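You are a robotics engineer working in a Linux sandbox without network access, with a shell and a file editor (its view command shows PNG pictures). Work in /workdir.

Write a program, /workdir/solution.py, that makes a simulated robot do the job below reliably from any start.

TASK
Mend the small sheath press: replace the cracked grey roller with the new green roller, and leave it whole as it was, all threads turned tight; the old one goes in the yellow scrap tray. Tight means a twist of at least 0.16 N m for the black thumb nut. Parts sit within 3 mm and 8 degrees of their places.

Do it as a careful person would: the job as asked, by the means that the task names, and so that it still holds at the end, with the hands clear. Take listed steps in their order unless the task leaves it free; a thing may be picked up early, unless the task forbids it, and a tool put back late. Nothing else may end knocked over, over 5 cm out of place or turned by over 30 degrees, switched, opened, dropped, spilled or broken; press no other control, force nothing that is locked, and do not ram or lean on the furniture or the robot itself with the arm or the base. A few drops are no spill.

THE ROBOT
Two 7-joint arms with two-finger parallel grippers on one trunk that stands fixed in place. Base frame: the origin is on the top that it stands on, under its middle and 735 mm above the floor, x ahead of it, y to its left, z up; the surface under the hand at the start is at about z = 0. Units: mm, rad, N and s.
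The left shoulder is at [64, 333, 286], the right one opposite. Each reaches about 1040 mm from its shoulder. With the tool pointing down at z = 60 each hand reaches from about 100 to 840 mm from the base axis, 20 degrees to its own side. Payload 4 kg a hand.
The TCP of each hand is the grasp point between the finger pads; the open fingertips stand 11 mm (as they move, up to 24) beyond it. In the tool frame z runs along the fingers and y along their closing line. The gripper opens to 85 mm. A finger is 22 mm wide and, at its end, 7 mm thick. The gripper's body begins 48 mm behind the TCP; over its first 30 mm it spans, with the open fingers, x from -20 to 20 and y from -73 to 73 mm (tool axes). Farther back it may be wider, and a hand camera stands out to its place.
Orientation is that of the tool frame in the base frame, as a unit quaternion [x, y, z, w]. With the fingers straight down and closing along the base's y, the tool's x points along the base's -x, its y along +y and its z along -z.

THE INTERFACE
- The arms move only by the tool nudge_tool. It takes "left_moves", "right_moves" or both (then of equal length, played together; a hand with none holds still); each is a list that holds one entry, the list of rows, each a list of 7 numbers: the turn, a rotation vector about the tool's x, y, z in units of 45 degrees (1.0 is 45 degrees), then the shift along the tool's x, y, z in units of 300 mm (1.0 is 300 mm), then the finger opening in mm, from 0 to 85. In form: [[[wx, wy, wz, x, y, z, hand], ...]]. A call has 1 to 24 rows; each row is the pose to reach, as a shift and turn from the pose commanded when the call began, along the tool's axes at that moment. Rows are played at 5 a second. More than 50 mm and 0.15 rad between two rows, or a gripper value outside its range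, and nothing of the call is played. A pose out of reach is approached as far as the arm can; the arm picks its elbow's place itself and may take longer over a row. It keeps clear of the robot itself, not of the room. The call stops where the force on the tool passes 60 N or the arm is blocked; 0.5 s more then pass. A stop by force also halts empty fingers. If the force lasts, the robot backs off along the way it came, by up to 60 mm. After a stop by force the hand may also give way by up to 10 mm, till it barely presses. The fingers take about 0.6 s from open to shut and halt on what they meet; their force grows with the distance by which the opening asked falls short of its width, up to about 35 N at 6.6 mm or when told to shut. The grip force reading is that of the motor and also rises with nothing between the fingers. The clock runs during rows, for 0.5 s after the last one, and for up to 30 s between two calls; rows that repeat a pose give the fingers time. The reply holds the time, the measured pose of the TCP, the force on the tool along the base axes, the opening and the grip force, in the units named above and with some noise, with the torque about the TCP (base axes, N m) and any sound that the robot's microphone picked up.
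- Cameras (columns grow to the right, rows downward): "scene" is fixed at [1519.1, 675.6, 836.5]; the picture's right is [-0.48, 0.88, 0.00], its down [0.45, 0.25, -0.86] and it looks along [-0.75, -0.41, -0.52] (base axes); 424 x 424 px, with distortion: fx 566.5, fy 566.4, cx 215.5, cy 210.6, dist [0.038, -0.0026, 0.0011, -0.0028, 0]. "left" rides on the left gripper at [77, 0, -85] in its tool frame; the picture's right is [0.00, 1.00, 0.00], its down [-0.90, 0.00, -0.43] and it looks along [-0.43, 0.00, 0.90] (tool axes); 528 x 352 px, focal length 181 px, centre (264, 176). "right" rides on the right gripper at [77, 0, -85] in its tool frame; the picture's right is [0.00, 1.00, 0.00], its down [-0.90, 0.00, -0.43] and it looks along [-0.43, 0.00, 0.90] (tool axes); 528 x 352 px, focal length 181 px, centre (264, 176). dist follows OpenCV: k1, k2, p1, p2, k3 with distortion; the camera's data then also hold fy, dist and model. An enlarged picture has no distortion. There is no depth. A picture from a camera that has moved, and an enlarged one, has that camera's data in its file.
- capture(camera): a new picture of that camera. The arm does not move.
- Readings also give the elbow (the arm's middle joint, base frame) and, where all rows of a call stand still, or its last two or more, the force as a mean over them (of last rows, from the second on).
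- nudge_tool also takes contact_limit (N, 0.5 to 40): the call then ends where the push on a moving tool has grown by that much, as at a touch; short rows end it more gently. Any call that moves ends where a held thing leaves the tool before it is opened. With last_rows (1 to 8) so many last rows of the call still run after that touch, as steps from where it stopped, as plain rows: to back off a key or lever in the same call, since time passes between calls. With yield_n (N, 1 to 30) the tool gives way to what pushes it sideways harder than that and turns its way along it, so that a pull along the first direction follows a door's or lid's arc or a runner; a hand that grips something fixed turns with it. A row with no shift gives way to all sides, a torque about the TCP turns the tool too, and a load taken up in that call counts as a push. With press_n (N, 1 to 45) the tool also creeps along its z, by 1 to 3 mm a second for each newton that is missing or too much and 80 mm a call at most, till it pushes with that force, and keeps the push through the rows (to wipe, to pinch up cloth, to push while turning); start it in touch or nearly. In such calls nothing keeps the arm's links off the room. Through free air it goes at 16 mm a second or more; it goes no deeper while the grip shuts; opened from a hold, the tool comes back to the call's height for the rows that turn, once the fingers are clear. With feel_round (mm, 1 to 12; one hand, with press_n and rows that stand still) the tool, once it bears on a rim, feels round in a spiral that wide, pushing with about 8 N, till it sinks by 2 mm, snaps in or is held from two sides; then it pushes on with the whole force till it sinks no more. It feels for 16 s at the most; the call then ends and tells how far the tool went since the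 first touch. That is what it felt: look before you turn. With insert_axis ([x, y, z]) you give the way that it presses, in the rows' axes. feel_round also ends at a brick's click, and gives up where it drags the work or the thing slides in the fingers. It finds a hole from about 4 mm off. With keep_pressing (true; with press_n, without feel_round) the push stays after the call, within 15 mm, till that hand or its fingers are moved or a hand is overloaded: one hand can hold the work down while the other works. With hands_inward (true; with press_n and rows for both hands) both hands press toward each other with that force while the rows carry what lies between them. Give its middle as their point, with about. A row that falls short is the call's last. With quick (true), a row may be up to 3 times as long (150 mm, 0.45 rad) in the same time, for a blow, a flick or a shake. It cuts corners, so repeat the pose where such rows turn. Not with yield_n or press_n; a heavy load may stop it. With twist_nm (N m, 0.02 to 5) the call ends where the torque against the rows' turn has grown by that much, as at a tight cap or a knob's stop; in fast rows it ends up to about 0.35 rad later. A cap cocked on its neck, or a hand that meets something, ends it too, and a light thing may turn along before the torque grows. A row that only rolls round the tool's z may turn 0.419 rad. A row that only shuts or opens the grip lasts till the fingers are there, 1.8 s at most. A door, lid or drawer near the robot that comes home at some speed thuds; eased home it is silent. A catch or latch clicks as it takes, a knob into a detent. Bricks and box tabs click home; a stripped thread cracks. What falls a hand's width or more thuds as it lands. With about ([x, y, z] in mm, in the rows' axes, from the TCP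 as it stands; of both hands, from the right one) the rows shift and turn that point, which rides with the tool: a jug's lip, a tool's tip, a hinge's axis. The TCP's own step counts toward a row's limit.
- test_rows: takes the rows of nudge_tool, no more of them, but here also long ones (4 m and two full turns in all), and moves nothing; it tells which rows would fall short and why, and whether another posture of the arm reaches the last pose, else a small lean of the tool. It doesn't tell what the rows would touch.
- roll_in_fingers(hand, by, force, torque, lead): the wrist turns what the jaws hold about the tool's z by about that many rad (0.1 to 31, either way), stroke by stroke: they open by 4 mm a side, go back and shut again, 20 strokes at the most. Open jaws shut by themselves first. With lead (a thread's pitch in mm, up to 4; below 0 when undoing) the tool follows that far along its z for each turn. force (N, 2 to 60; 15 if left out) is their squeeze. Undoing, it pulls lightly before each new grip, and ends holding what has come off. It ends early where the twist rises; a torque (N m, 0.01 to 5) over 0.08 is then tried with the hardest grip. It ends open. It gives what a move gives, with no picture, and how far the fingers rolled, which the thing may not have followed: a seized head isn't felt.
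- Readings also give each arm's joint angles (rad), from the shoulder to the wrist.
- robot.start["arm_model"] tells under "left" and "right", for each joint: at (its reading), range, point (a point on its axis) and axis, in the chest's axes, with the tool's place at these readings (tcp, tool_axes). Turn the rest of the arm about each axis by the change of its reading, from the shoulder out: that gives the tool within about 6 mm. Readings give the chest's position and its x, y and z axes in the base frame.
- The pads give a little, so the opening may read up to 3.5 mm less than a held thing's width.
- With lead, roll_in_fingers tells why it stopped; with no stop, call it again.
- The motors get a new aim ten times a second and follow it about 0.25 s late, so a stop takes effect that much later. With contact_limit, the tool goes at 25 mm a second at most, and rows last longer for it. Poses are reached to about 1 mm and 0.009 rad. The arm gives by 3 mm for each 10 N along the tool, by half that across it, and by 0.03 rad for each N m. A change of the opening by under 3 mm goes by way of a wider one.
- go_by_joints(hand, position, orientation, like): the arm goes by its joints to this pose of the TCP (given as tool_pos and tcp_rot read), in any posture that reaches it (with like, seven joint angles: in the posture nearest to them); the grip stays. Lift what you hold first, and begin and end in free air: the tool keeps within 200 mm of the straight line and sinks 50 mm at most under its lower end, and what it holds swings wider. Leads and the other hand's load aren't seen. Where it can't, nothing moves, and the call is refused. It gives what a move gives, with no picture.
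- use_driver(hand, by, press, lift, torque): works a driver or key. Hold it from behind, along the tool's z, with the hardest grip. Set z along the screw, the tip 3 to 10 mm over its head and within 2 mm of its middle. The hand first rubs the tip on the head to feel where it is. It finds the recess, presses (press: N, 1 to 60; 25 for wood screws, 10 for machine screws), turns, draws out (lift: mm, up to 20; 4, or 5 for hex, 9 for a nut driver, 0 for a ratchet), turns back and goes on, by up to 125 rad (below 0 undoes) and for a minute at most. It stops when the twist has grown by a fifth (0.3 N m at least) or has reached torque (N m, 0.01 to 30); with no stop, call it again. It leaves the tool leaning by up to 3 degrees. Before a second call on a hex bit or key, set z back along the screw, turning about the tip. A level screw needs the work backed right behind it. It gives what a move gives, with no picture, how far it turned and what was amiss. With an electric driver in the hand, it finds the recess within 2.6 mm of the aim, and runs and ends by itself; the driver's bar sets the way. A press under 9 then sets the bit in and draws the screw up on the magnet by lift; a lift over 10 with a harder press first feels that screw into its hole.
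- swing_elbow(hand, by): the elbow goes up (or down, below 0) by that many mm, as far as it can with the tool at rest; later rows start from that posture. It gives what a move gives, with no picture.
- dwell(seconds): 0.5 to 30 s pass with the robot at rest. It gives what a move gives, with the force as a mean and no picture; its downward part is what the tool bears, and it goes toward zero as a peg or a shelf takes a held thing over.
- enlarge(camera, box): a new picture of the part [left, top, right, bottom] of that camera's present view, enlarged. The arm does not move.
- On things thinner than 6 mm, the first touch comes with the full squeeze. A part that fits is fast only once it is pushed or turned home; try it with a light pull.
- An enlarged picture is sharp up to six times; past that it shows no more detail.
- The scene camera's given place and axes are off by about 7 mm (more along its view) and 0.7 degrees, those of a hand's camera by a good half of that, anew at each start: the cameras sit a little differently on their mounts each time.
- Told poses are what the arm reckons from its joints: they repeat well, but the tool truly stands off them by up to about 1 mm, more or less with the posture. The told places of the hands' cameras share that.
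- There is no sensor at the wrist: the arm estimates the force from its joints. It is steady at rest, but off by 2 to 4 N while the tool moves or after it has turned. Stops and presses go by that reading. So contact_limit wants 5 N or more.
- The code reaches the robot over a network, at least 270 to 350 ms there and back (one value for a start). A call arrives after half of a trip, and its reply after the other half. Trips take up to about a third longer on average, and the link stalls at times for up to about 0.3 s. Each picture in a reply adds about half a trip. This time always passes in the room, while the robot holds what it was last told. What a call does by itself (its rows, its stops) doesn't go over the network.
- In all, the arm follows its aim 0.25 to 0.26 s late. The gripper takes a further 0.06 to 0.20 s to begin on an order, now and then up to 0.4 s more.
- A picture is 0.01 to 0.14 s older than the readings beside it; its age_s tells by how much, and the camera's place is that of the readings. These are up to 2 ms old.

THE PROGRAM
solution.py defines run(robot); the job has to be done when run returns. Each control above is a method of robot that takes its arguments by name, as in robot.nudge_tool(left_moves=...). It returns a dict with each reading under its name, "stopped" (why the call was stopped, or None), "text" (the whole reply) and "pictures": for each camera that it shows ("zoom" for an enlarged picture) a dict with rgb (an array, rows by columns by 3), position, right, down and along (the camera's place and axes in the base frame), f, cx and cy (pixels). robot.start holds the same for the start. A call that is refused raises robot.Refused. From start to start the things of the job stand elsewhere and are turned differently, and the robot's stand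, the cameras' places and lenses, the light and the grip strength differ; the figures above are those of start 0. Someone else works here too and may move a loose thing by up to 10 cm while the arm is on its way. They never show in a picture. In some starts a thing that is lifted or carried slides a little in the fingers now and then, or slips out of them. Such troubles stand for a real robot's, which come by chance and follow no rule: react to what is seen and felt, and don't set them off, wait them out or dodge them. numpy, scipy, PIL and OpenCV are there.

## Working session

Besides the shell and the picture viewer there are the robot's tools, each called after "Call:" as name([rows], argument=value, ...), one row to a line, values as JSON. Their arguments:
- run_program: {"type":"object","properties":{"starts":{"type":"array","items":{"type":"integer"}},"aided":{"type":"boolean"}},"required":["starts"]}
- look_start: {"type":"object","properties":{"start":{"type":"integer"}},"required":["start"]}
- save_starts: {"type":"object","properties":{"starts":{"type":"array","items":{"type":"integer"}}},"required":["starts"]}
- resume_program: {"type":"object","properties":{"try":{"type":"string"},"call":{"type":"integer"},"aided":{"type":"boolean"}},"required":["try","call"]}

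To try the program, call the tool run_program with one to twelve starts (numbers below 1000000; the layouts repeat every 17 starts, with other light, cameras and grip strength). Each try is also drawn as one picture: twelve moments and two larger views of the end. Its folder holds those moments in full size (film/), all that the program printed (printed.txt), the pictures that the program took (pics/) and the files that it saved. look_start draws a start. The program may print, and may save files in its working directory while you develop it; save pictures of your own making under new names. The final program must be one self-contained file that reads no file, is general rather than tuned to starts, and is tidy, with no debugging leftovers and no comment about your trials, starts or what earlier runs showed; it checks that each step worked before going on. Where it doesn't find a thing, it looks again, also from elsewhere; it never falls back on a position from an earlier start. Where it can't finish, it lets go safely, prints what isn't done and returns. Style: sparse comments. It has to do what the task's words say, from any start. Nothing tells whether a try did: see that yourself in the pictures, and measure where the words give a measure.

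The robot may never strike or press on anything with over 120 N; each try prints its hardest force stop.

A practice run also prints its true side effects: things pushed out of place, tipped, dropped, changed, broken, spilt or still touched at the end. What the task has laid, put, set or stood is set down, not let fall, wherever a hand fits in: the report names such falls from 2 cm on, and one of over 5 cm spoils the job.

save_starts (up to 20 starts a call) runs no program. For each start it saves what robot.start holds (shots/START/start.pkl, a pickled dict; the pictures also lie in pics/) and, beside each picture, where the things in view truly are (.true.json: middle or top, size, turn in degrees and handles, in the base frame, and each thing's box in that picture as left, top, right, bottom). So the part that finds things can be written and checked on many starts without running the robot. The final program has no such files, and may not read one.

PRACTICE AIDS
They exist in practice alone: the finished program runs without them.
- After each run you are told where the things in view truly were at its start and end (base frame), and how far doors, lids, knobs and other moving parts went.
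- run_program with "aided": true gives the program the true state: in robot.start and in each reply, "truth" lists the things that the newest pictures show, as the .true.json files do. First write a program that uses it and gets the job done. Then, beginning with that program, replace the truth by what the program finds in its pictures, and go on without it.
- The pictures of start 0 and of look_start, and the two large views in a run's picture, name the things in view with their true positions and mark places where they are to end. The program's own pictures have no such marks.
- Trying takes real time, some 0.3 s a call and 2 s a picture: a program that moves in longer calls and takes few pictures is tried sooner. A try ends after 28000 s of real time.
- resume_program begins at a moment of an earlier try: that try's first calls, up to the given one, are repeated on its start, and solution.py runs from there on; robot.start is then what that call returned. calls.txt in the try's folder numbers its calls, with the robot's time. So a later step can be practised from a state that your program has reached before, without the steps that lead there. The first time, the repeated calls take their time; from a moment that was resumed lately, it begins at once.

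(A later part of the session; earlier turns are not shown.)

```bash
cd /workdir; cat src/i_job.py
```

```text
TIGHT = 0.3
AIMS = ((0, 0), (1.2, 0), (-1.2, 0), (0, 1.2), (0, -1.2))
MOST_STEPS, MOST_TROUBLES = 250, 30


class Repair(Handler):
    """Chooses each next step from how the parts are seen to lie, so that it also puts mishaps right."""

    def __init__(self, robot):
        super().__init__(robot)
        self.nuts = [Nut('near nut', shift(-STUD_X, 0, 170.3), (-185, 150)), Nut('far nut', shift(STUD_X, 0, 170.3), (-140, 150))]
        self.bar = Bar('top bar', shift(z=157), (115, 155))
        self.blocks = [Block('near', shift(-SLOT_X, 0, 105.8), (-95, 150)), Block('far', shift(SLOT_X, 0, 105.8), (-50, 150))]
        self.old, self.new = Roller('grey', shift(z=96), (225, 20)), Roller('green', shift(z=96), (225, 20), BOARD_LOOKS[0])
        self.tray = Tray('scrap tray', hint=BOARD_LOOKS[3])
        self.laid_in_tray = self.inspected = False

    @property
    def loose_springs(self):
        return [block.spring for block in self.blocks if block.shapes is Block.bare]

    @property
    def parts(self):
        return [*self.nuts, self.bar, *self.blocks, *self.loose_springs, self.new, self.tray, self.old]

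    def off_seat(self, part):
        return inverse(part.seat) @ self.on_press(part.pose)

    def height_off_seat(self, part):
        return self.off_seat(part)[2, 3]

    def seated(self, part):
        if part.pose is None or isinstance(part, Spring) or isinstance(part, Nut) and not part.threaded:
            return False
        pose = self.off_seat(part)
        lean = 0 if isinstance(part, Roller) else angle(pose[:3, 2], Z)
        skew = 0 if isinstance(part, Nut) else min(angle(pose[:3, 0], X), angle(pose[:3, 0], -X))
        highest = 10 if isinstance(part, Nut) and not part.tight else 2
        return norm(pose[:2, 3]) < 3 and -2.5 < pose[2, 3] < highest and skew < 6.5 and lean < 11

    def leans_in_slot(self, part):
        return isinstance(part, Block) and part.tries < 4 and norm(self.off_seat(part)[:3, 3]) < 6

    def scrapped(self):
        if self.old.pose is None or self.tray.pose is None or self.held is self.old:
            return False
        inside = (abs(apply(inverse(self.tray.pose), self.old.points)).max(0) < (95, 110, 50)).all()
        return inside and (self.laid_in_tray or self.old.tries > 3)

    def next_step(self):
        """The name, action and part of the next step, or None if the job is done."""
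        for part in self.parts:
            if not part.sure:
                return 'looking for', self.seek, part
        layers = [[self.new], self.blocks, self.loose_springs, [self.bar], self.nuts]
        for level, layer in enumerate(layers):
            wanted = [part for part in layer if not self.seated(part)]
            covering = [part for upper in layers[:level:-1] for part in upper if self.over_press(part)]
            if wanted and self.leans_in_slot(wanted[0]):
                return 'straightening', self.straighten, wanted[0]
            if wanted and covering:
                return 'taking off', self.take_off, covering[0]
            if wanted and self.scrapped():
                return 'fitting', self.mount, max(wanted, key=self.over_press)
            if not self.scrapped():
                return 'scrapping', self.scrap, self.old
        for nut in self.nuts:
            if self.height_off_seat(nut) > 3:
                return 'running down', self.run_down, nut
        for nut in self.nuts:
            if not nut.tight:
                return 'tightening', self.tighten, nut
        return None

    def grip(self, part):
        if isinstance(part, Nut) and part.threaded:
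            self.unscrew(part)
        else:
            super().grip(part)

    def take_off(self, part):
        self.pick(part)
        self.park()

    def over_nut(self, nut):
        """Centres the open fingers on the nut at their present height."""
        self.arm.opening = 44
        self.arm.move(frame(nut.place * [1, 1, 0] + self.arm.pose[2, 3] * Z, self.facing), 10)

    def unscrew(self, nut):
        self.approach(nut)
        nut.tight = False
        for _ in range(4):
            if 'come off' in self.arm.roll(by=-31, lead=-nut.pitch, force=30):
                nut.threaded = False
                return self.note_hold(nut, nut.grasp())
            self.over_nut(nut)
        raise Trouble(f'the {nut.name} does not come off')

    def scrap(self, roller):
        self.laid_in_tray = False
        self.pick(roller)
        for _ in range(4):
            before, pose = self.tray.place, self.place_in_tray()
            if pose is None:
                return self.park()
            self.travel(raised(self.tool_for(pose), 110))
            if not self.track(self.tray):
                self.seek(self.tray)
            if norm(self.tray.place - before) < 6:
                self.set_down(pose)
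                self.laid_in_tray = True
                return
        raise Trouble('the scrap tray does not stay in its place')

    def place_in_tray(self):
        choices = list(itertools.product(range(0, 360, 90), range(-60, 61, 15), range(-40, 41, 10)))
        poses = np.array([self.tray.pose @ spin(Z, yaw) @ shift(0, aside, self.tray.floor) @ self.old.rests[0] @ spin(X, roll)
                          for yaw, aside, roll in choices])
        costs = self.awkward(self.tool_for(poses)) + [abs(aside) / 30 + (yaw % 180 == 0) for yaw, aside, _ in choices]
        for pose in poses[np.argsort(costs)[:np.isfinite(costs).sum()]]:
            tool = self.tool_for(pose)
            if self.arm.reaches(raised(tool, 110)) and self.fits(self.old.at(pose), tool, self.girth, 12, 6):
                return pose
        return None

    def mount(self, part):
        if isinstance(part, Spring):
            block = next(block for block in self.blocks if block.spring is part)
            part.seat = self.on_press(block.pose) @ block.spring_seat
        self.pick(part)
        for aim in AIMS:
            way = self.tools_in(part, self.press.pose)
            if not (part.suits_fitting(inverse(self.hold)) and self.fits(part.at(way[-1] @ self.hold), raised(way[-1], 2), self.girth, 12)):
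                return self.park()
            if self.insert(part, way[0], aim):
                for block in self.blocks:
                    block.sure &= part not in (self.bar, block.spring)
                return self.let_go()
            self.lift()
        raise Trouble(f'the {part.name} does not go in')

    def straighten(self, block):
        """Tips a block back onto its seat when its foot has ridden up on the roller's shoulder."""
        self.grip(block)
        self.bar.sure = not self.over_press(self.bar)
        for nut in self.nuts:
            nut.tight = False
        for tool in self.tools_in(block, self.press.pose)[-2:]:
            self.arm.probe(tool, 20, 2)
        self.let_go()
        self.seek(block)
        if self.seated(block):
            block.tries = 0

    def tools_in(self, part, press):
        """The tool's poses on the held part's way into its seat."""
        way = press @ part.seat @ np.array([pose for pose, _ in part.way_in()])
        return min((self.tool_for(way @ twin) for twin in Part.twins(part)), key=lambda tools: self.awkward(tools[-1]))

    def insert(self, part, start, aim):
        self.travel(raised(start, 12))
        self.insist_on_hold()
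        press = self.sight_press(part.seat[0, 3] or self.on_press(self.arm.pose)[0, 0])
        way = self.tools_in(part, press @ shift(*aim))
        self.arm.home_in(way[0])
        self.check_grip()
        if any(self.lower(tool) > stuck for tool, (_, stuck) in zip(way[1:], part.way_in()[1:])):
            return False
        if isinstance(part, Nut):
            part.threaded = self.start_thread()
            return part.threaded
        return True

    def start_thread(self):
        """Turns the held nut on, lightly pressed, and tells whether the thread then holds it against a light pull."""
        arm = self.arm
        centre = apply(arm.aim, self.hold[:3, 3])
        pressed = raised(arm.aim, arm.pose[2, 3] - 2.5 - arm.aim[2, 3])
        arm.play([turn_about(centre, -np.radians(turned) * Z) @ pressed for turned in np.arange(0, 113, 7.5)])
        level = arm.pose[2, 3]
        rest = raised(arm.aim, level - arm.aim[2, 3])
        arm.play([rest, raised(rest, 2), raised(rest, 4)])
        self.check_grip()
        caught = arm.pose[2, 3] - level < 2
        if caught:
            arm.play([rest])
        return caught

    def screw(self, nut, by, **settings):
        """Turns the nut on, and gives the reason why the turning ended early, if it did."""
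        self.approach(nut)
        start, stop = self.arm.pose[2, 3], ''
        calls = int(by // 16.5) + 1
        for _ in range(calls):
            stop = stop or self.arm.roll(by=by / calls, lead=nut.pitch, **settings)
            self.over_nut(nut)
        nut.pose = raised(nut.pose, max(self.arm.pose[2, 3] - start, -self.height_off_seat(nut)))
        nut.sure = False
        self.back_off()
        return stop

    def run_down(self, nut):
        height = self.height_off_seat(nut)
        self.screw(nut, 2 * np.pi * (height - 1) / nut.pitch)
        self.seek(nut)
        if self.height_off_seat(nut) > max(height - 1.5, 3):
            self.pick(nut)
            raise Trouble(f'the {nut.name} does not run down')
        for block in self.blocks:
            block.sure = False

    def tighten(self, nut):
        nut.tight = 'torque asked for' in self.screw(nut, 32, torque=TIGHT)
        if not nut.tight:
            raise Trouble(f'the {nut.name} does not get tight')

    def work(self):
        troubles = upsets = 0
        for _ in range(MOST_STEPS):
            part = self.held
            try:
                if upsets:
                    self.recover(upsets)
                    upsets = 0
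                step = self.next_step()
                if step is None and self.inspected:
                    return
                if step is None:
                    self.inspect()
                    continue
                name, action, part = step
                print(f'{name} the {part.name}')
                self.inspected &= action == self.seek
                action(part)
            except (Trouble, self.robot.Refused) as trouble:
                print(' ', trouble)
                troubles, upsets = troubles + 1, upsets + 1
                if part:
                    part.sure = False
                if troubles == MOST_TROUBLES:
                    return

    def inspect(self):
        """Has every part looked at anew."""
        self.inspected = True
        for part in self.parts:
            part.sure = False

    def finish(self):
        """Leaves the hand empty and clear."""
        for last_resort in (False, True):
            try:
                if last_resort and self.held:
                    self.lower(raised(self.arm.aim, -300))
                    self.let_go()
                return self.recover(1)
            except (Trouble, self.robot.Refused) as trouble:
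                print(' ', trouble)

    def undone(self):
        wanted = (self.new, *self.blocks, *self.loose_springs, self.bar, *self.nuts)
        return ([f'the {part.name} is not in its place' for part in wanted if not self.seated(part)]
                + [f'the {nut.name} is not tight' for nut in self.nuts if not nut.tight]
                + ['the grey roller is not in the tray'] * (not self.scrapped()))

    def run(self):
        try:
            self.get_ready([*self.nuts, self.bar, *self.blocks, self.old])
        except (Trouble, self.robot.Refused) as trouble:
            print(f'Nothing is done: {trouble}')
            return
        self.work()
        self.finish()
        print('Not done: ' + '; '.join(self.undone()) if self.undone() else 'The press is mended.')


def run(robot):
    Repair(robot).run()
```

```bash
cd /workdir; cat src/g_sight.py
```

```text
FAIR_MATCH, GOOD_MATCH, SURE_MATCH = 0.35, 0.55, 0.78
FIRST_LOOKS = [frame(place) @ spin(Y, -15) @ DOWN for place in ((560, 200, 380), (520, 0, 400), (520, 420, 380))]
BOARD_LOOKS = ((300, 20), (120, 130), (-120, 130), (-300, 20), (-100, -80), (130, -80), (430, 20))


class Lookout(Cell):
    """Finds things with the left hand's camera."""

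    def look(self, points=None):
        view = self.arm.look(points)
        if self.held:
            self.held.pose = view.tool @ self.hold
        return view

    def get_ready(self, fitted):
        """Takes the right hand out of the way, finds the press and calibrates the camera on it."""
        right = Arm(self.robot, 'right', self.robot.start)
        right.play(right.path(right.aim, shift(-40, -260, max(400 - right.aim[2, 3], 0)) @ right.aim, 40))
        self.arm = Arm(self.robot, 'left', right.reading)
        pads = []
        for pose in FIRST_LOOKS:
            self.arm.go_by_joints(pose)
            pads = pads or self.calibrate_on_pads()
            if self.find_press() and self.measure_press(fitted, pads):
                return
        raise Trouble('the press was not found')

    def calibrate_on_pads(self):
        View.mount, pads = np.eye(4), []
        for opening in (45, 85):
            self.arm.grip(opening)
            self.arm.grip(opening)
            for sign in (-1, 1):
                pad = apply(self.arm.pose, [0, sign * (opening / 2 + 3), fingertip(opening) - 18])
                view = self.look(padded(pad[None], 22))
                view.hand = Thing(pad_seams(self.arm.width), view.tool)
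                pads.append((view, view.hand))
        shifts = grid(1.5, 13.5, 13.5, 15)
        scores = sum(view.edge_scores(pad, shifts @ view.told[:3, :3].T, 1.5, []) for view, pad in pads)
        View.mount = frame(-shifts[scores.argmax()])
        fit([], [], [], [], 1.5, (3, 3, 3, 0.3, 0.3, 0.3), pads)
        return pads

    def find_press(self):
        view = self.look()
        whole = Thing(PRESS + FITTED_PARTS, shift(*view.tool[:2, 3], 12))
        shifts = view.likely(whole, grid(6, 330, 330, 0))
        if not len(shifts):
            return False
        for pose in guesses([view], whole, [whole.pose @ spin(Z, yaw) for yaw in range(0, 360, 6)], shifts, 6, [], 4, 18):
            zoom = self.look(padded(whole.at(pose).points, 15))
            poses = [pose @ spin(Z, yaw + flip) for yaw in range(-6, 7, 2) for flip in (0, 180)]
            match, pose = zoom.refine(whole, poses, grid(2, 12, 12, 4), (3, 3, 3, 0, 0, 2), [])
            if match > GOOD_MATCH:
                self.press = Thing(PRESS, pose)
                outward = pose[:3, 0] @ (pose[:3, 3] - self.arm.shoulder) > 0
                self.facing = (pose @ spin(Z, 0 if outward else 180) @ DOWN)[:3, :3]
                return True
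        return False

    def measure_press(self, fitted, pads):
        for part in fitted:
            part.pose = self.press.pose @ part.seat
        views = []
        for x, height, yaw in ((0, 280, 90), (0, 280, -90), (0, 280, 0), (STUD_X, 235, 0), (-STUD_X, 235, 0)):
            self.travel(frame(apply(self.press.pose, [x, 0, height]), turn(Z * np.radians(yaw)) @ self.facing))
            near = norm(self.press.points - apply(self.press.pose, [x, 0, 130])) < (60 if x else 200)
            views.append(self.look(padded(self.press.points[near], 25)))
        board = apply(self.press.pose, grid(10, 150, 130, 0) + [0, 50, 0])
        samples = [view.sample(view.rgb, board[view.shown(board, self.others())]) for view in views[:3]]
        View.white = np.median(np.concatenate(samples), axis=0)
        clues = [part for part in fitted if isinstance(part, (Nut, Bar))]
        rest = [part for part in fitted if part not in clues]
        slacks = [(3, 3, 3, 0, 0, 2)] + [part.slack for part in clues]
        for reach in (3, 1):
            fit(views, [self.press, *clues], slacks, rest, reach, (1, 1, 1, 0.4, 0.4, 0.4), pads)
        for part in fitted:
            part.pose, part.sure = self.press.pose @ part.seat, True
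        return min(view.match(self.press, fitted) for view in views) > FAIR_MATCH

    def sight_press(self, x):
        """The press's pose as it shows from where the hand now is, at its end towards x."""
        press, others = self.press.at(self.press.pose), self.others()[1:]
        local = skeleton(tuple(PRESS))
        view = self.look(padded(press.points[(local[:, 0] * np.sign(x) > 70) & (local[:, 2] > 100)], 5))
        fit([view], [press], [(1.5, 1.5, 0.2, 0, 0, 0.05)], others, 1.5)
        if view.match(press, others) < FAIR_MATCH:
            raise Trouble('the press is not where it was')
        return press.pose

    def vantage(self, point, distances, yaw=0, aside=0):
        """A free pose of the tool that shows the point, or None."""
        axis = np.cross(unit((point - self.arm.shoulder) * [1, 1, 0]), Z)
        for distance in distances:
            poses = np.array([frame(point, turn(axis * np.radians(lean)) @ turn(Z * np.radians(yaw)) @ self.facing)
                              @ shift(aside, 0, -distance) for lean in range(-20, 61, 4)])
            costs = self.awkward(poses)
            for best in np.argsort(costs)[:3]:
                if np.isfinite(costs[best]) and self.free(poses[best], 15):
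                    return poses[best]
        return None

    def viewpoint(self, part, views):
        """A pose from which the part is seen well, and from another side than in these views."""
        distances = 110 + 0.4 * part.size.max() + np.array([0, 60, 130])
        poses = [self.vantage(part.middle, distances, yaw, aside) for yaw in range(-90, 91, 45) for aside in (0, 60)]

        def worth(pose):
            eye = (pose @ LENS)[:3, 3]
            hidden = np.any([other.hides(eye, part.points) for other in self.others(part)], axis=0).mean()
            parallax = min([45] + [angle(eye - part.middle, view.eye - part.middle) for view in views])
            return parallax / 45 - 2 * hidden - norm(eye - part.middle) / 500 - self.awkward(pose) / 10

        poses = [pose for pose in poses if pose is not None]
        if not poses:
            raise Trouble(f'the {part.name} cannot be looked at')
        return max(poses, key=worth)

    def track(self, part):
        """Measures the part where and as it is thought to lie, and tells whether it is there."""
        view = self.look(padded(part.points, 10))
        if view.shown(part.points, self.others(part)).mean() < 0.3:
            return part.sure
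        match, pose = view.refine(part, [part.pose], grid(2, 8, 8, 0), part.slack, self.others(part))
        part.sure = match > GOOD_MATCH
        if part.sure:
            part.pose = pose
        return part.sure

    def credit(self, trial, views):
        """How well a part that lies so explains the views."""
        others, points = self.others(trial), trial.points
        sunk = -min(0, *(other.gap(points).min() for other in self.obstacles(trial)))
        matches = [view.match(trial, others) * min(1, 0.6 + view.shown(points, others).mean()) for view in views]
        return np.mean(matches) - np.ptp(matches) / 4 - max(sunk - 2.5, 0) / 20

    def survey(self, part, first=None):
        """Measures the part from two sides, however it lies about there, and tells whether it is there."""
        views = [first] if first else []
        while len(views) < 2:
            self.travel(self.viewpoint(part, views))
            views.append(self.look(padded(part.points, 30)))
        others, found = self.others(part), []
        if not first:
            found += locate(views, part, [part.pose @ spin(axis, tilt) for axis in (X, Y) for tilt in (-9, 0, 9)], others, 3)
        if max((self.credit(trial, views) for trial in found), default=0) < SURE_MATCH:
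            found += [trial for guise in part.guises() for trial in locate(views, guise, guise.attitudes(3), others, 5)]
        best = max(found, key=lambda trial: self.credit(trial, views))
        part.sure = self.credit(best, views) > GOOD_MATCH
        if part.sure:
            part.pose = max((best.pose @ twin for twin in part.twins()), key=lambda pose: pose[2, 2] - abs(pose[2, 1]))
            if isinstance(part, Block):
                self.check_spring(part, views)
        return part.sure

    def check_spring(self, block, views):
        """Sees whether the block still bears its spring."""
        spring = block.spring.at(block.pose @ block.spring_seat)
        others = [other for other in self.others(block) if other is not block.spring] + [Thing(Block.bare, block.pose)]
        red = np.concatenate([view.sample(view.colour_map('red'), points) for view in views
                              for points in [view.surface(spring, others)[0]] if len(points)] + [np.ones(5)])
        block.shapes = Block.sprung if red.mean() > 0.4 else Block.bare
        if block.shapes is Block.sprung or block.spring.pose is None:
            block.spring.pose = spring.pose
            self.lose(block.spring)

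    def places_near(self, point, step, others):
        """Places round the point, on the ground and on top of known things."""
        level = point + grid(step, 190, 190, 0)
        level = level[apply(inverse(self.press.pose), level)[:, 1] > LEAFLET_EDGE]
        heights = [((1 - thing.entry(point + 1e6 * Z, level).min(0)) * 1e6).clip(-20) for thing in [self.obstacles()[0], *others]]
        ground, top = heights[0], np.max(heights, axis=0)
        return np.concatenate([level + ground[:, None] * Z, (level + top[:, None] * Z)[top > ground]])

    def scan(self, part, point):
        """Searches the present view round the point for the part."""
        view, others = self.look(), self.others(part)
        step = 5 if isinstance(part, Tray) else 3
        poses = [frame(point, self.press.pose[:3, :3]) @ pose for pose in part.level_poses()]
        shifts = self.places_near(point, step, others) - point
        shifts = view.likely(part.at(poses[0]), shifts[view.shown(part.at(poses[0]).middle + shifts, others)])
        sightings = []
        for pose in guesses([view], part, poses, shifts, step, [], 5, 12) if len(shifts) else []:
            trial = part.at(pose)
            zoom = self.look(padded(trial.points, 25))
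            sightings.append((*zoom.refine(trial, trial.attitudes(), grid(2, 8, 8, 0), LOOSE, others), zoom))
            if sightings[-1][0] > SURE_MATCH:
                break
        try:
            for match, part.pose, zoom in sorted(sightings, key=lambda sighting: -sighting[0])[:3]:
                if match > FAIR_MATCH and self.survey(part, zoom):
                    break
        finally:
            part.pose = part.pose if part.sure else None
        return part.sure

    def seek(self, part):
        """Looks for the part, first where it was and then all over the board."""
        if not self.held:
            self.arm.opening = 85
        if part.pose is not None:
            if self.survey(part):
                return
            self.lose(part)
        looks = [(part.hint, yaw) for yaw in (0, 80, -80)]
        looks += [(place, 0) for place in sorted(BOARD_LOOKS, key=lambda place: norm(np.subtract(place, part.hint)))]
        for place, yaw in looks:
            point = self.on_board(*place)
            pose = self.vantage(point, (220, 280, 170), yaw + 10 * CHANCE.normal())
            if pose is not None:
                self.travel(pose, lowest=210)
                if self.scan(part, point):
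                    return
        raise Trouble(f'the {part.name} was not found')
```

```bash
cd /workdir; cat src/d_vision.py; cat dev/trace.py; ls dev; cat lg tr.py
```

```text
LENS = frame((76.8, 0, -85), np.array([[0, 1, 0], [-0.9026, 0, -0.4305], [-0.4305, 0, 0.9026]]).T)
PICTURE, FOCAL = np.array([528, 352]), 180.8
LOOSE = (6, 6, 6, 10, 10, 10)

# Ranges of log(red / green), log(blue / green) and log(green), all relative to the work board.
COLOURS = {
    'blue': ((-0.6, -0.15), (0.25, 0.8), (-2.2, 0.1)),
    'green': ((-1.2, -0.4), (-0.8, -0.1), (-1.8, 0.4)),
    'red': ((0.65, 1.7), (-0.7, 0.3), (-2.8, -0.3)),
    'yellow': ((0.08, 0.32), (-1.9, -0.65), (-1.5, 0.5)),
    'brass': ((-0.05, 0.6), (-1.8, -0.45), (-2.2, 0.4)),
    'black': ((-0.1, 0.2), (-0.2, 0.3), (-3.5, -0.85)),
    'grey': ((-0.03, 0.12), (-0.08, 0.15), (-1.5, -0.2)),
    'steel': ((-0.12, 0.05), (0.03, 0.25), (-0.9, 0.8)),
    'board': ((-0.06, 0.08), (-0.17, 0.07), (-1.1, 0.6)),
}


class View:
    """An undistorted picture from the hand's camera."""

    mount = np.eye(4)
    white = np.array([170.0, 153, 123])

    def __init__(self, picture, opening):
        self.rgb = np.asarray(picture['rgb'], np.float32)
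        self.tone = np.sqrt(self.rgb + 4)
        self.f, self.centre = picture['f'], np.array([picture['cx'], picture['cy']]) - 0.5
        axes = np.array([picture['right'], picture['down'], picture['along']]).T
        self.told = frame(picture['position'], Rotation.from_matrix(axes).as_matrix())
        self.tool = self.told @ inverse(LENS)
        self.hand = Thing(hand(round(opening)).shapes[:-1], self.tool)
        self.maps = {}

    @property
    def camera(self):
        return self.told @ View.mount

    @property
    def eye(self):
        return self.camera[:3, 3]

    def pixels(self, points):
        local = apply(inverse(self.camera), points)
        return self.centre + self.f * local[..., :2] / np.maximum(local[..., 2:], 1)

    def within(self, pixels):
        return ((pixels > 3) & (pixels < np.array(self.rgb.shape[1::-1]) - 4)).all(-1)

    def scale(self, point):
        return self.f / max(apply(inverse(self.camera), point)[2], 40)

    def sample(self, image, points):
        pixels = np.float32(self.pixels(points)).reshape(len(points), -1, 2)
        return cv2.remap(image, pixels, None, cv2.INTER_LINEAR).reshape(points.shape[:-1] + image.shape[2:])

    def shown(self, points, others):
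        keep = self.within(self.pixels(points))
        for other in [*others, self.hand]:
            keep[keep] = ~other.hides(self.eye, points[keep])
        return keep

    def outline(self, thing, others):
        """The thing's visible edge points, with their pixels and their normals in the picture."""
        scale = self.scale(thing.place)
        points, tangents = thing.edges(self.eye, np.clip(5 / scale, 1, 5))
        pixels = self.pixels(points)
        along = self.pixels(points + 0.1 * tangents) - pixels
        keep = self.shown(points, others) & (norm(along) > 0.02 * scale)
        return points[keep], pixels[keep], unit(along[keep]) @ [[0, 1], [-1, 0]]

    def surface(self, thing, others):
        """Visible points on the thing's faces, with the colour that each should have."""
        corners = self.pixels(thing.points).clip(0, self.rgb.shape[1::-1])
        low, high = corners.min(0), corners.max(0) + 1
        pixels = (low + high) / 2 + grid(np.sqrt(np.prod(high - low) / 400), *(high - low) / 2)
        ends = apply(self.camera, np.c_[(pixels - self.centre) / self.f, np.ones(len(pixels))])
        entries = thing.entry(self.eye, ends)
        colours = np.array([shape.colour or '' for shape in thing.shapes])[entries.argmin(0)]
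        hit = np.isfinite(entries.min(0)) & (colours != '')
        points = self.eye + (ends[hit] - self.eye) * entries.min(0)[hit, None]
        keep = self.shown(points, others)
        return points[keep], colours[hit][keep]

    def colour_map(self, colour):
        if colour not in self.maps:
            red, green, blue = np.log((cv2.GaussianBlur(self.rgb, None, 1) + 4) / (View.white + 4)).transpose(2, 0, 1)
            excess = 0
            for value, (low, high) in zip((red - green, blue - green, green), COLOURS[colour]):
                excess += (np.maximum(np.maximum(low - value, value - high), 0) / (0.15 * (high - low))) ** 2
            self.maps[colour] = np.float32(np.exp(-excess))
        return self.maps[colour]

    def edge_map(self, blur):
        """Edge strength by doubled direction, spread over so many pixels."""
        key = round(2 * np.log2(max(blur, 1)))
        if key not in self.maps:
            tone = cv2.GaussianBlur(self.tone, None, 0.8)
            gx, gy = (cv2.Sobel(tone, -1, *order, ksize=3, scale=0.25) for order in ((1, 0), (0, 1)))
            field = np.stack([(gx * gx - gy * gy).sum(2), (2 * gx * gy).sum(2)], -1)
            field /= norm(field)[..., None] + 0.6 ** 2
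            self.maps[key] = cv2.GaussianBlur(field, None, 2 ** (key / 2)) * 2 ** (key / 2) * 0.7
        return self.maps[key]

    def find_edges(self, pixels, normals, reach):
        """For each point, the way along its normal to the likeliest edge nearby, and that edge's strength."""
        half = int(2.5 * reach) + 4
        offsets = np.arange(-half, half + 1)
        line = pixels[:, None] + offsets[:, None] * normals[:, None]
        along = normals[:, None, ::-1] * [1, -1]
        profile = np.mean([cv2.remap(self.tone, np.float32(line + k * along), None, cv2.INTER_LINEAR, None, cv2.BORDER_REPLICATE)
                           for k in (-2, -1, 0, 1, 2)], axis=0)
        slope = norm(profile[:, 2:] - profile[:, :-2])
        left, middle, right = slope[:, :-2], slope[:, 1:-1], slope[:, 2:]
        where = offsets[2:-2] + (0.5 * (right - left) / np.maximum(2 * middle - left - right, 1e-6)).clip(-1, 1)
        strength = np.where((middle >= left) & (middle > right), middle ** 2 / (middle ** 2 + 0.5 ** 2), 0)
        best = np.argmax(strength * np.exp(-0.5 * (where / reach) ** 2), axis=1)[:, None]
        return np.take_along_axis(where, best, 1)[:, 0], np.take_along_axis(strength, best, 1)[:, 0]

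    def edge_scores(self, thing, shifts, step, others):
        points, _, normals = self.outline(thing, others)
        if len(points) < 8:
            return np.zeros(len(shifts))
        some = slice(None, None, len(points) // 120 + 1)
        points, (nx, ny) = points[some], normals[some].T
        found = self.sample(self.edge_map(0.5 * step * self.scale(thing.place)), points + shifts[:, None])
        return (found[..., 0] @ (nx * nx - ny * ny) + found[..., 1] @ (2 * nx * ny)) / len(points)

    def colour_scores(self, thing, shifts, others):
        points, colours = self.surface(thing, others)
        scores = []
        for colour in set(colours):
            patch = points[colours == colour]
            patch = patch[::len(patch) // (50 if len(shifts) > 1 else 400) + 1]
            scores.append(self.sample(self.colour_map(colour), patch + shifts[:, None]).mean(1))
        return np.mean(scores or [np.zeros(len(shifts))], axis=0)

    def match(self, thing, others):
        """How well the thing's outline and colours agree with the picture, from 0 to 1."""
        points, pixels, normals = self.outline(thing, others)
        if len(points) < 12:
            return 0.0
        reach = max(0.5 * self.scale(thing.place), 1.2)
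        offset, strength = self.find_edges(pixels, normals, reach)
        edges = np.mean(strength * np.exp(-0.5 * (offset / reach) ** 2))
        return edges * min(1, 0.3 + self.colour_scores(thing, np.zeros((1, 3)), others)[0])

    def likely(self, thing, shifts):
        """Those of the shifts that put the thing's middle most among its colour."""
        blur = 0.2 * thing.size[:2].mean() * self.scale(thing.middle)
        amount = self.sample(cv2.GaussianBlur(self.colour_map(thing.shapes[0].colour), None, blur), thing.middle + shifts)
        best = np.argsort(-amount)[:5000]
        return shifts[best[amount[best] > 0.005]]

    def refine(self, thing, poses, shifts, slack, others, count=2):
        """The match and pose of the best fit found round the given poses."""
        trials = [thing.at(pose) for pose in guesses([self], thing, poses, shifts, 2, others, count)]
        for trial in trials:
            fit([self], [trial], [slack], others, reach=2)
        return max(((self.match(trial, others), trial.pose) for trial in trials), key=lambda entry: entry[0])


def guesses(views, thing, poses, shifts, step, others, count, apart=3):
    """The best few of the poses, each tried at all the shifts, that differ from one another by so many mm."""
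    ranked = []
    for pose in poses:
        trial = thing.at(pose)
        scores = sum(view.edge_scores(trial, shifts, step, others) * (0.3 + view.colour_scores(trial, shifts, others))
                     for view in views)
        for _ in range(count):
            best = scores.argmax()
            ranked.append((scores[best], frame(shifts[best]) @ pose))
            scores[norm(shifts - shifts[best]) < max(3 * step, apart)] = -1
    chosen = []
    for _, pose in sorted(ranked, key=lambda entry: -entry[0]):
        points = thing.at(pose).points[::3]
        if all(thing.at(other).gap(points).max() > apart for other in chosen):
            chosen.append(pose)
        if len(chosen) == count:
            break
    return chosen


def locate(views, part, poses, others, count):
    """Ways in which the part may lie: found in the first view, then moved along that view's rays to suit the second."""
    long = part.size[0] > 100
    for pose in guesses(views[:1], part, poses, grid(2, 14, 14, 0), 2, others, count):
        trial = part.at(pose)
        fit(views[:1], [trial], [LOOSE], others, 2)
        ray, along = unit(trial.middle - views[0].eye), trial.pose[:3, 0]
        tips = np.radians(grid(part.turn_step, 24 * long)) * unit(np.cross(ray, along))
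        shifts = grid(2, 60, 20 * long) @ [ray, along]
        trial.pose = guesses(views, trial, [turn_about(trial.middle, tip) @ trial.pose for tip in tips], shifts, 2, others, 1)[0]
        for reach in (3, 1):
            fit(views, [trial], [LOOSE], others, reach)
        yield trial


def fit(views, things, slacks, others, reach, mount_slack=(0,) * 6, pads=()):
    """Moves the things, and the camera on its mount, so that their edges lie on those in the views.

    A slack holds the expected errors along and about a thing's own axes, in mm and degrees.
    Pads are pairs of a view and the finger pads in it."""
    slack = np.ravel(np.array([*slacks, mount_slack]) * [1, 1, 1, *np.radians([1, 1, 1])])
    stiffness = 1 / np.maximum(slack, 1e-6) ** 2
    total = np.zeros(len(slack))
    sightings = [(view, thing, k) for view in views for k, thing in enumerate(things)]
    sightings += [(view, thing, len(things)) for view, thing in pads]
    for width in [*np.geomspace(reach, 0.4, 6), 0.4, 0.4]:
        rows, errors, weights = [np.zeros((0, len(slack)))], [[]], [[]]
        for view, thing, k in sightings:
            points, pixels, normals = view.outline(thing, [*things[:k], *things[k + 1:], *others])
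            if not len(points):
                continue
            scale = view.scale(points.mean(0))
            offset, strength = view.find_edges(pixels, normals, max(width * scale, 1.2))
            local = apply(inverse(view.camera), points)
            pull = np.c_[normals, -(normals * local[:, :2]).sum(1) / local[:, 2]] * view.f / local[:, 2:]
            push = pull @ view.camera[:3, :3].T @ thing.pose[:3, :3]
            row = np.zeros((len(points), len(slack)))
            row[:, 6 * k:6 * k + 6] = np.c_[push, np.cross(apply(inverse(thing.pose), points), push)]
            row[:, -6:] = -np.c_[pull, np.cross(local, pull)]
            noise = max(0.8 * width * scale, 0.8)
            rows.append(row / noise)
            errors.append(offset / noise)
            weights.append(strength / 4)
        rows, errors, weights = np.concatenate(rows), np.concatenate(errors), np.concatenate(weights)
        step = np.zeros(len(slack))
        for _ in range(4):
            weighted = rows.T * weights / (1 + (errors - rows @ step) ** 2) ** 2
            step = np.linalg.solve(weighted @ rows + np.diag(stiffness), weighted @ errors - stiffness * total)
        total += step
        *changes, mount_change = [frame(part[:3], turn(part[3:])) for part in step.reshape(-1, 6)]
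        for thing, change in zip(things, changes):
            thing.pose = thing.pose @ change
        if any(mount_slack):
            View.mount = View.mount @ mount_change


# ---- development tracing ----
import pickle as _pk, time as _time, builtins as _bi
np.set_printoptions(precision=1, suppress=True, linewidth=250)
_S = dict(t=0, n=0, truth=[], job=None, f=None, cr=[])
def _log(*a):
    if _S['f'] is None: _S['f'] = open('log.txt', 'w')
    _bi.print(f"{_S['t']:7.1f}", *a, file=_S['f'], flush=True)
def print(*a):
    _log('##', *a)
    if str(a[0]).startswith((' ', 'Not', 'The')) : _bi.print(int(_S['t']), *[str(x)[:70] for x in a])
def _e(P):
    if P is None: return None
    import warnings; warnings.simplefilter('ignore')
    return np.r_[P[:3, 3], Rotation.from_matrix(P[:3, :3]).as_euler('ZYX', degrees=True)]
def _truth(part):
    key = {'Nut': 'nut', 'Bar': 'bar', 'Block': 'block', 'Spring': 'spring', 'Tray': 'tray'}.get(type(part).__name__) or part.name
    c = [t for t in _S['truth'] if key in t['name'] and 'centre' in t and 'goal' not in t['name']]
    if not c or part.pose is None: return ''
    mid = apply(part.pose, [0, 0, {'block': 21.2, 'tray': 15}.get(key, 0)])
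    t = min(c, key=lambda t: norm(t['centre'] - mid))
    return f"true {t['centre']} {t['yaw']} tilt {t['tilt']} ({angle(part.pose[:3, 2], Z):.0f}) err {mid - t['centre']}"
class _Robot:
    def __init__(s, r): s.r = r; s.start = r.start; s.Refused = r.Refused; s.k = 0
    def __getattr__(s, name):
        def call(**kw):
            r = getattr(s.r, name)(**kw); s.k += 1
            if 'pictures' in r and r['pictures']:
                _S['truth'] = r.get('truth') or []
                job = _S['job']; pic = dict(list(r['pictures'].values())[0])
                pic['rgb'] = cv2.imencode('.png', pic['rgb'])[1]
                _S['n'] = s.k
                _pk.dump(dict(pic=pic, w=job.arm.width, truth=_S['truth'], mount=View.mount, white=View.white, press=job.press and job.press.pose,
                              parts={p.name: p.pose for p in job.parts}, held=job.held and job.held.name, hold=job.hold,
                              threaded=[n.threaded for n in job.nuts], tight=[n.tight for n in job.nuts], laid=job.laid_in_tray,
                              bare=[b.shapes is Block.bare for b in job.blocks], hints={p.name: p.hint for p in job.parts}), open(f'v{s.k:04d}.pkl', 'wb'))
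            elif 'clock' in r:
                _S['t'] = r['clock']
                R = Rotation.from_quat(r['left_tcp_rot']).as_matrix()
                extra = [l[:260] for l in r['text'].split('\n') if not l.startswith(('right_', 'left_', 'chest', 'clock', 'left joint', 'right joint', 'stopped in', 'left joints'))]
                opts = {k: v for k, v in kw.items() if 'moves' not in k and k not in ('hand', 'like', 'position', 'orientation')}
                rows = kw.get('left_moves', [[]])[0]
                _log(f'  {s.k}', name[:5], len(rows), opts or '', _e(frame(r['left_tool_pos'], R @ DOWN[:3, :3])), 'F', r['left_ft_force'], 'w', r['left_grip_width'], 'q', np.array(r['left_joint angles'])[[0, 2, 4, 5, 6]],
                     ('CONTACT' if "row's line" in (r['stopped'] or '') else (r['stopped'] or '')[:300]), *extra)
            return r
        return call
def _wrap(cls, name, after):
    f = getattr(cls, name)
    def g(self, *a, **k):
        t = _time.process_time()
        out = f(self, *a, **k)
        after(self, a, out, _time.process_time() - t)
        return out
    setattr(cls, name, g)
def _surveyed(s, a, o, t):
    cr, _S['cr'] = _S['cr'], []
    _log('survey', _S['n'], a[0].name, o, sorted(set(cr))[::-1][:3], 'bare' * (a[0].shapes is Block.bare), _e(a[0].pose), _truth(a[0]), round(t, 1))
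_wrap(View, 'refine', lambda s, a, o, t: _S.update(m=round(o[0], 2)))
_wrap(Lookout, 'credit', lambda s, a, o, t: _S['cr'].append(round(float(o), 2)))
_wrap(Lookout, 'survey', _surveyed)
_wrap(Lookout, 'track', lambda s, a, o, t: _log('track', _S['n'], a[0].name, _S['m'], _e(a[0].pose), _truth(a[0])))
_wrap(Handler, 'measure_hold', lambda s, a, o, t: _log('hold', _S['n'], s.held.name, _S['m'], _e(DOWN @ s.hold), _truth(s.held)))
_wrap(Lookout, 'scan', lambda s, a, o, t: _log('scan', a[0].name, o, round(t, 1)))
_wrap(Handler, 'plan_grasp', lambda s, a, o, t: _log('plan', _e(o[0])[3:], _e(o[1] @ DOWN), o[2:], round(t, 1)))
_wrap(Lookout, 'find_press', lambda s, a, o, t: _log('find_press', o, _S.get('m'), s.press and _e(s.press.pose), round(t, 1)))
_wrap(Lookout, 'measure_press', lambda s, a, o, t: _log('press', _e(s.press.pose), 'mount', _e(View.mount), View.white))
_wrap(Handler, 'free_spot', lambda s, a, o, t: _log('spot', _e(s.on_press(o)), round(t, 1)))
_wrap(Lookout, 'sight_press', lambda s, a, o, t: _log('seat', _S['n'], s.on_press(o)[:3, 3]))
_init = Cell.__init__
def _init2(s, *a): _init(s, *a); _S['job'] = s
Cell.__init__ = _init2
_run = run
def run(robot):
    try: _run(_Robot(robot))
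    except Exception:
        import traceback; _log(traceback.format_exc()); _bi.print('CRASH', traceback.format_exc()[-150:])
    _log('cpu', _time.process_time())
base.py
cal.py
dims.json
dims.py
dims2.py
e1.py
e2.py
e3.py
e4.py
e5.py
e6.py
e7.py
exp1.py
lint.py
mock.py
mount0.pkl
off.py
ortho.py
resume.py
sub.py
t1.py
t2.py
t3.py
trace.py
#!/bin/sh
# lg RUN [from-time] [to-time]
f=$(ls -d /workdir/runs/$1*/ | head -1)log.txt
awk -v a=${2:-0} -v b=${3:-99999} '$1>=a && $1<=b || $1 !~ /^[0-9]/' $f | sed 's/   */ /g; s/\[ /[/g; s/ \]/]/g; s/ q \[[^]]*\]//; s/contact_limit/cl/' | sed 's/ stopped: .*//' | cut -c1-${W:-230}
import pickle,glob,sys,numpy as np
# tr.py RUN name : the true places of a thing over the pictures, where they change
last=None
for f in sorted(glob.glob(f'/workdir/runs/{sys.argv[1]}*/v*.pkl')):
    d=pickle.load(open(f,'rb'))
    now=[(t['centre'],t['yaw'],t['tilt']) for t in d['truth'] if sys.argv[2] in t['name']]
    key=[np.round(np.array(c)/2).tolist() for c,_,_ in now]
    if now and key!=last: print(f[-8:-4], now)
    if now: last=key; lf=f
    elif len(sys.argv)>3: print(f[-8:-4],'-')
print('last seen',lf[-8:-4])
```

```bash
cd /workdir; W=210 ./lg 022_start16 820 935
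```

```text
 821.3 251 nudge 2 [658.1 178.1 269.1 -0. 0.3 -0.2] F [0.0, -2.1, 2.5] w 85.3 
 825.1 253 nudge 12 [658.3 238.2 269.3 90.2 -0. 0.3] F [-0.1, -0.3, 0.9] w 85.3 
 825.1 survey 254 far block True [0.87, 0.86] [657.9 179.3 118.3 -0.2 -0.3 7.] true [658.0, 177.0, 138.0] -180.0 tilt 6 (7) err [-0.2 -0.3 1.3] 1.5
 825.1 ## fitting the top bar
 825.1 plan [0. 0. 0.] [22. 0. 20.8 0. 0. -0.] (np.int64(26), 16) 0.0
 830.5 255 nudge 13 [716.8 333.2 96.2 0. 0.2 0.1] F [0.5, -1.7, 1.0] w 42.0 
 830.5 track 256 top bar 0.94 [694.9 332.8 16.6 -0.2 0.3 0.1] true [695.0, 333.0, 17.0] 180.0 tilt 0 (0) err [-0.1 -0.2 -0.4]
 833.0 257 nudge 1 [716.4 334. 72.3 -0.6 0.2 0.1] F [-0.3, -0.7, 0.5] w 42.0 
 835.7 258 nudge 9 {'cl': 10} [717. 333.9 37.3 -0.6 0.2 -0.] F [1.4, 1.8, 1.6] w 42.0 
 837.9 259 nudge 1 [717.3 333.5 37.8 -0.3 0.1 0.1] F [1.0, 3.4, 2.6] w 26.1 
 840.4 260 nudge 8 {'cl': 12} [716.8 332.7 72.5 -0.3 0. 0.1] F [0.3, -0.9, -1.8] w 26.1 
 840.4 hold 262 top bar 0.84 [-21.9 0.2 -22.4 0.2 0.1 -0.] true [694.0, 333.0, 51.0] 180.0 tilt 0 (0) err [0.7 -0.3 -1.2]
 844.8 263 nudge 11 [601.3 178.7 228.1 -0.3 -0.1 0.2] F [-1.4, -0.9, -1.8] w 26.1 
 844.8 hold 265 top bar 0.93 [-22.7 0.1 -21.1 0.1 -0.1 -0.] true [579.0, 179.0, 207.0] 180.0 tilt 0 (0) err [-0.5 -0.3 -0.4]
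 844.8 seat 266 [0.8 0.3 -0.1]
 847.8 267 nudge 1 [603.2 178.7 225.8 -0.3 0. 0.1] F [-1.7, -1.0, -3.0] w 26.1 
 848.8 268 nudge 1 [603.1 178.6 223.2 0.1 0.2 -0.2] F [-1.9, -1.9, -3.4] w 26.1 
 849.9 269 nudge 1 [602.8 178.2 218.4 -0. 0.2 -0.1] F [-2.5, -1.5, -3.5] w 26.1 
 850.9 270 nudge 1 [602.8 178. 214.9 -0.5 -0.2 0.3] F [-1.9, -1.0, -3.0] w 26.1 
 853.6 271 nudge 9 {'cl': 9} [603.1 178.6 196.3 -0. 0.1 -0.1] F [0.2, -0.6, -0.1] w 26.1 CONTACT
 855.2 272 nudge 3 {'cl': 9} [603.1 178.5 196.2 0. 0. -0.1] F [-1.4, 0.4, 0.6] w 26.1 CONTACT
 857.4 273 nudge 7 {'cl': 12} [602.8 178.6 226.8 0. 0. -0.1] F [-0.5, -0.3, -1.2] w 26.1 
 858.5 274 nudge 1 [602.7 178.6 226.4 -0. 0.1 -0.1] F [-0.5, -0.2, -1.0] w 26.1 
 858.5 hold 276 top bar 0.9 [-24.8 0.1 -21. -0. 0. -0.] true [581.0, 179.0, 206.0] -180.0 tilt 0 (0) err [-3.3 -0.2 -0.3]
 858.5 seat 277 [0.7 0.3 0.]
 861.4 278 nudge 1 [605.7 178.6 226.7 -0. 0.1 -0.1] F [-0.3, 0.0, 0.1] w 26.1 
 862.5 279 nudge 1 [606.7 178.4 222.7 -0. 0.1 -0.1] F [0.1, -0.2, 0.5] w 26.1 
 863.7 280 nudge 1 [606.6 177.9 218.7 -0. -0.3 0.2] F [0.1, 0.8, 0.3] w 26.1 
 864.8 281 nudge 1 [606.4 178.9 213.3 0. 0.3 0.2] F [0.6, 1.1, 0.2] w 26.1 
 866.5 282 nudge 9 {'cl': 9} [606.4 178.2 210. 0. 0. 0.2] F [0.8, -0.4, 2.1] w 26.1 CONTACT
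 868.2 283 nudge 8 {'cl': 9} [607.1 178.1 209.9 -0. -0.2 0.2] F [1.1, 0.2, -0.7] w 26.1 CONTACT
 870.1 284 nudge 5 {'cl': 12} [605.9 179. 229.7 -0. 0.1 -0.1] F [-0.3, -0.5, -1.6] w 26.1 
 871.1 285 nudge 1 [603.6 177.7 226.5 0.1 -0.3 -0.5] F [-0.3, -1.5, -1.7] w 26.1 
 871.1 hold 287 top bar 0.9 [-24.9 0.1 -20.5 -0.1 0.5 -0.] true [582.0, 178.0, 206.0] -180.0 tilt 1 (1) err [-3.5 -0. 0.4]
 871.1 seat 288 [0.6 0.1 -0.]
 874.1 289 nudge 1 [603.7 177.9 226.2 0.1 -0.8 -0.1] F [0.2, -0.1, -0.9] w 26.1 
 875.1 290 nudge 1 [603.7 178.3 222.6 0.1 -0.5 0.2] F [-0.5, -0.6, -1.5] w 26.1 
 876.2 291 nudge 1 [603.5 179.3 217.7 -0.5 -0.2 -0.2] F [-0.3, 0.0, -1.8] w 26.1 
 877.3 292 nudge 1 [603.6 177.5 214.8 0.1 -0.7 0.2] F [-1.0, 0.3, -2.1] w 26.1 
 880.2 293 nudge 10 {'cl': 9} [603.2 178.2 196. 0.1 -0.3 0.2] F [-2.6, 1.0, 1.8] w 26.1 CONTACT
 881.7 294 nudge 3 {'cl': 9} [603.2 178.2 196. 0.1 -0.5 0.2] F [-2.6, 0.5, 3.3] w 26.1 CONTACT
 884.0 295 nudge 7 {'cl': 12} [604.3 178.2 226.5 0.1 -0.5 0.2] F [2.1, -1.3, -2.6] w 26.1 
 885.0 296 nudge 1 [604.4 178.4 226.6 0.1 -0.2 -0.2] F [2.3, -0.8, -2.6] w 26.1 
 885.0 hold 298 top bar 0.89 [-25. 0.1 -20.5 -0.1 0.6 -0.] true [582.0, 179.0, 205.0] -180.0 tilt 0 (1) err [-2.5 -0.4 0.8]
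 885.0 seat 299 [0.9 0.2 0.]
 887.9 300 nudge 1 [605.4 179.2 226. 0.1 -0.6 0.2] F [2.8, 0.8, -3.4] w 26.1 
 888.9 301 nudge 1 [605. 180. 221.8 0.1 -0.6 0.2] F [3.2, 0.9, -2.9] w 26.1 
 890.0 302 nudge 1 [605.8 179.3 219.2 -0.5 -0.2 -0.2] F [2.3, -0.8, -2.7] w 26.1 
 891.0 303 nudge 1 [605.1 179.7 213.7 0.1 -1.1 -0.2] F [1.7, -0.3, -2.3] w 26.1 
 892.9 304 nudge 9 {'cl': 9} [605.4 179.7 210. 0.1 -0.7 0.2] F [0.1, -0.1, -0.8] w 26.1 CONTACT
 894.5 305 nudge 8 {'cl': 9} [605.7 179.6 209.9 0.1 -1. 0.2] F [0.8, -0.4, 1.1] w 26.1 CONTACT
 896.4 306 nudge 5 {'cl': 12} [605.4 179.6 229.9 0.1 -0.8 0.2] F [-0.2, -0.1, -2.1] w 26.1 
 897.5 307 nudge 1 [603.9 177.8 226. 0.1 -0.1 0.2] F [-0.7, 0.1, -1.1] w 26.1 
 897.5 hold 309 top bar 0.89 [-25. 0.1 -20.1 -0.1 1.1 -0.] true [582.0, 178.0, 206.0] -180.0 tilt 1 (1) err [-3.2 0.3 -0.2]
 897.5 seat 310 [0. 0.2 0.]
 900.4 311 nudge 1 [604.4 177.4 226.5 0.1 -0.9 0.2] F [-0.9, 0.7, -0.7] w 26.1 
 901.4 312 nudge 1 [604. 176.5 222.3 0.1 -0.9 0.2] F [-0.1, 0.0, -1.4] w 26.1 
 902.5 313 nudge 1 [605.1 177.2 217.8 -0.3 -1.3 -0.1] F [0.3, 0.2, -1.0] w 26.1 
 903.5 314 nudge 1 [602.6 177.5 213.4 0.1 -0.9 0.2] F [-1.1, 0.5, -0.6] w 26.1 
 906.4 315 nudge 9 {'cl': 9} [602.8 177.3 195.9 0. -1. -0.1] F [-0.5, -0.6, 0.2] w 26.1 CONTACT
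 907.9 316 nudge 3 {'cl': 9} [602.8 177.2 195.8 0. -1. -0.] F [-2.0, 2.0, 1.6] w 26.1 CONTACT
 910.1 317 nudge 7 {'cl': 12} [604.2 177.1 226.2 0. -1.3 -0.1] F [-0.7, 0.9, -1.4] w 26.1 
 910.1 ## the top bar does not go in
 910.1 hold 319 top bar 0.93 [-22.3 0.2 -20.3 -0.1 1. -0.1] true [582.0, 178.0, 205.0] -180.0 tilt 0 (0) err [-0. -0.6 0.3]
 910.1 spot [115. 155. 4.9 0. 0. 0.] 0.0
 914.5 320 nudge 11 [716.8 332.1 96.8 0. -1.3 -0.1] F [1.4, 1.7, -2.0] w 26.1 
 916.6 322 nudge 2 [716.3 332. 56.2 0. -1.1 -0.1] F [-0.8, 0.5, -2.6] w 26.1 
 916.6 hold 324 top bar 0.88 [-22.2 0.2 -21.5 0. 1.1 -0.] true [695.0, 332.0, 36.0] -180.0 tilt 0 (0) err [-0.7 0.4 -1.2]
 918.9 325 nudge 1 [716.1 332.9 46.7 0. -1.3 -0.1] F [-1.2, 1.9, -2.6] w 26.1 
 920.5 326 nudge 4 {'cl': 9} [716.3 332.9 37.5 0. -1.1 -0.1] F [1.5, -0.4, 1.1] w 26.1 
 922.1 327 nudge 1 [716.3 333.1 36.4 0. -1.1 -0.1] F [0.0, -0.3, 1.1] w 38.3 
 924.0 328 nudge 5 {'cl': 15} [716.2 332.8 62.4 0. -1.3 -0.1] F [0.4, -0.1, 0.8] w 38.3 
 925.1 329 nudge 1 [715.3 332.4 95.8 0. -0.9 -0.1] F [0.5, -2.0, -1.9] w 38.3 
 925.1 track 330 top bar 0.93 [694.6 333.2 15.8 -0. 0.1 -0.] true [694.0, 333.0, 17.0] -180.0 tilt 0 (0) err [0.6 0.2 -1.2]
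 927.6 331 nudge 5 [685.7 333.2 311.8 0. -1. -0.1] F [1.6, -1.8, -0.9] w 38.3 
 927.6 ## looking for the top bar
 929.0 332 nudge 2 [695.1 333.1 232.1 -0. 0.1 -0.1] F [-0.6, -1.2, 1.0] w 84.7 
 933.0 334 nudge 12 [694.4 393.3 231.1 90.2 0.2 0.1] F [1.2, -0.3, 0.7] w 84.7 
 933.0 survey 335 top bar True [0.78] [694.3 332.8 16.3 -0. 0. -1.6] true [694.0, 333.0, 17.0] -180.0 tilt 0 (2) err [0.3 -0.2 -0.7] 8.3
 933.0 ## fitting the top bar
 933.0 plan [0. 0. 0.] [22. 0. 20.8 0. 0. -0.] (np.int64(26), 16) 0.0
```

```bash
cd /workdir; grep -a '##' runs/022_start8*/log.txt | tail -42 | cut -c1-80; W=210 ./lg 022_start8 1320 1420 | grep -a -v 'nudge' 
```

```text
  650.2 ## scrapping the grey roller
  684.0 ## fitting the green roller
  753.5 ## looking for the green roller
  759.2 ## fitting the near block
  793.2 ## looking for the near block
  798.6 ## straightening the near block
  824.0 ## fitting the far block
  857.3 ## looking for the far block
  863.0 ## straightening the far block
  888.7 ## fitting the top bar
  923.2 ## looking for the top bar
  928.9 ## looking for the near block
  950.3 ## looking for the far block
  966.5 ## straightening the near block
  997.7 ## looking for the top bar
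 1006.9 ## fitting the near nut
 1054.1 ## looking for the near nut
 1061.9 ## fitting the far nut
 1099.0 ## looking for the far nut
 1107.1 ## running down the near nut
 1308.1 ## looking for the near block
 1318.4 ## looking for the far block
 1333.8 ## straightening the far block
 1369.0 ## looking for the top bar
 1385.2 ## straightening the far block
 1417.0 ## looking for the top bar
 1425.4 ## running down the far nut
 1633.3 ## looking for the near block
 1648.8 ## looking for the far block
 1664.3 ## tightening the near nut
 1691.5 ## looking for the near nut
 1697.1 ## tightening the far nut
 1724.3 ## looking for the far nut
 1729.9 ## looking for the near nut
 1738.5 ## looking for the far nut
 1746.9 ## looking for the top bar
 1755.7 ## looking for the near block
 1768.0 ## looking for the far block
 1783.4 ## looking for the green roller
 1794.8 ## looking for the scrap tray
 1804.4 ## looking for the grey roller
 1824.8 ## The press is mended.
 1333.8 survey 416 far block True [0.67, 0.61, 0.55] [656.5 178.6 120.1 -0.8 12.6 0.8] true [661.0, 179.0, 140.0] -180.0 tilt 13 (13) err [0.1 -0.7 0.8] 6.6
 1333.8 ## straightening the far block
 1333.8 plan [0. 0. 0.] [-3.1 0. 37.9 0. -10. -0.] (np.float64(31.8), 16) 0.0
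 1344.1 track 418 far block 0.89 [656.5 178.6 120.1 -0.8 12.6 0.8] true [661.0, 179.0, 140.0] -180.0 tilt 13 (13) err [0.1 -0.7 0.8]
 1369.0 survey 431 far block True [0.68, 0.5, 0.47] [656.7 178.4 120.4 -1.5 10.6 -1.6] true [661.0, 179.0, 140.0] 180.0 tilt 11 (11) err [-0.3 -0.2 1.2] 6.1
 1369.0 ## looking for the top bar
 1385.2 survey 436 top bar True [0.78, 0.75] [581.9 178.6 169.9 -0. -1.5 -2.2] true [581.0, 179.0, 170.0] -180.0 tilt 1 (3) err [0.9 -0.4 -0.1] 2.3
 1385.2 ## straightening the far block
 1385.2 plan [0. 0. 0.] [-1.6 0. 38.1 0. -5. -0.] (np.float64(31.8), 16) 0.0
 1391.2 track 438 far block 0.89 [656.7 178.4 120.4 -1.5 10.6 -1.6] true [661.0, 179.0, 140.0] 180.0 tilt 11 (11) err [-0.3 -0.2 1.2]
 1417.0 survey 451 far block True [0.81, 0.54] [658.2 177.8 118.1 -0.5 0.2 -1.8] true [658.0, 179.0, 138.0] -180.0 tilt 1 (2) err [0.3 -0.5 1.3] 0.7
 1417.0 ## looking for the top bar
```

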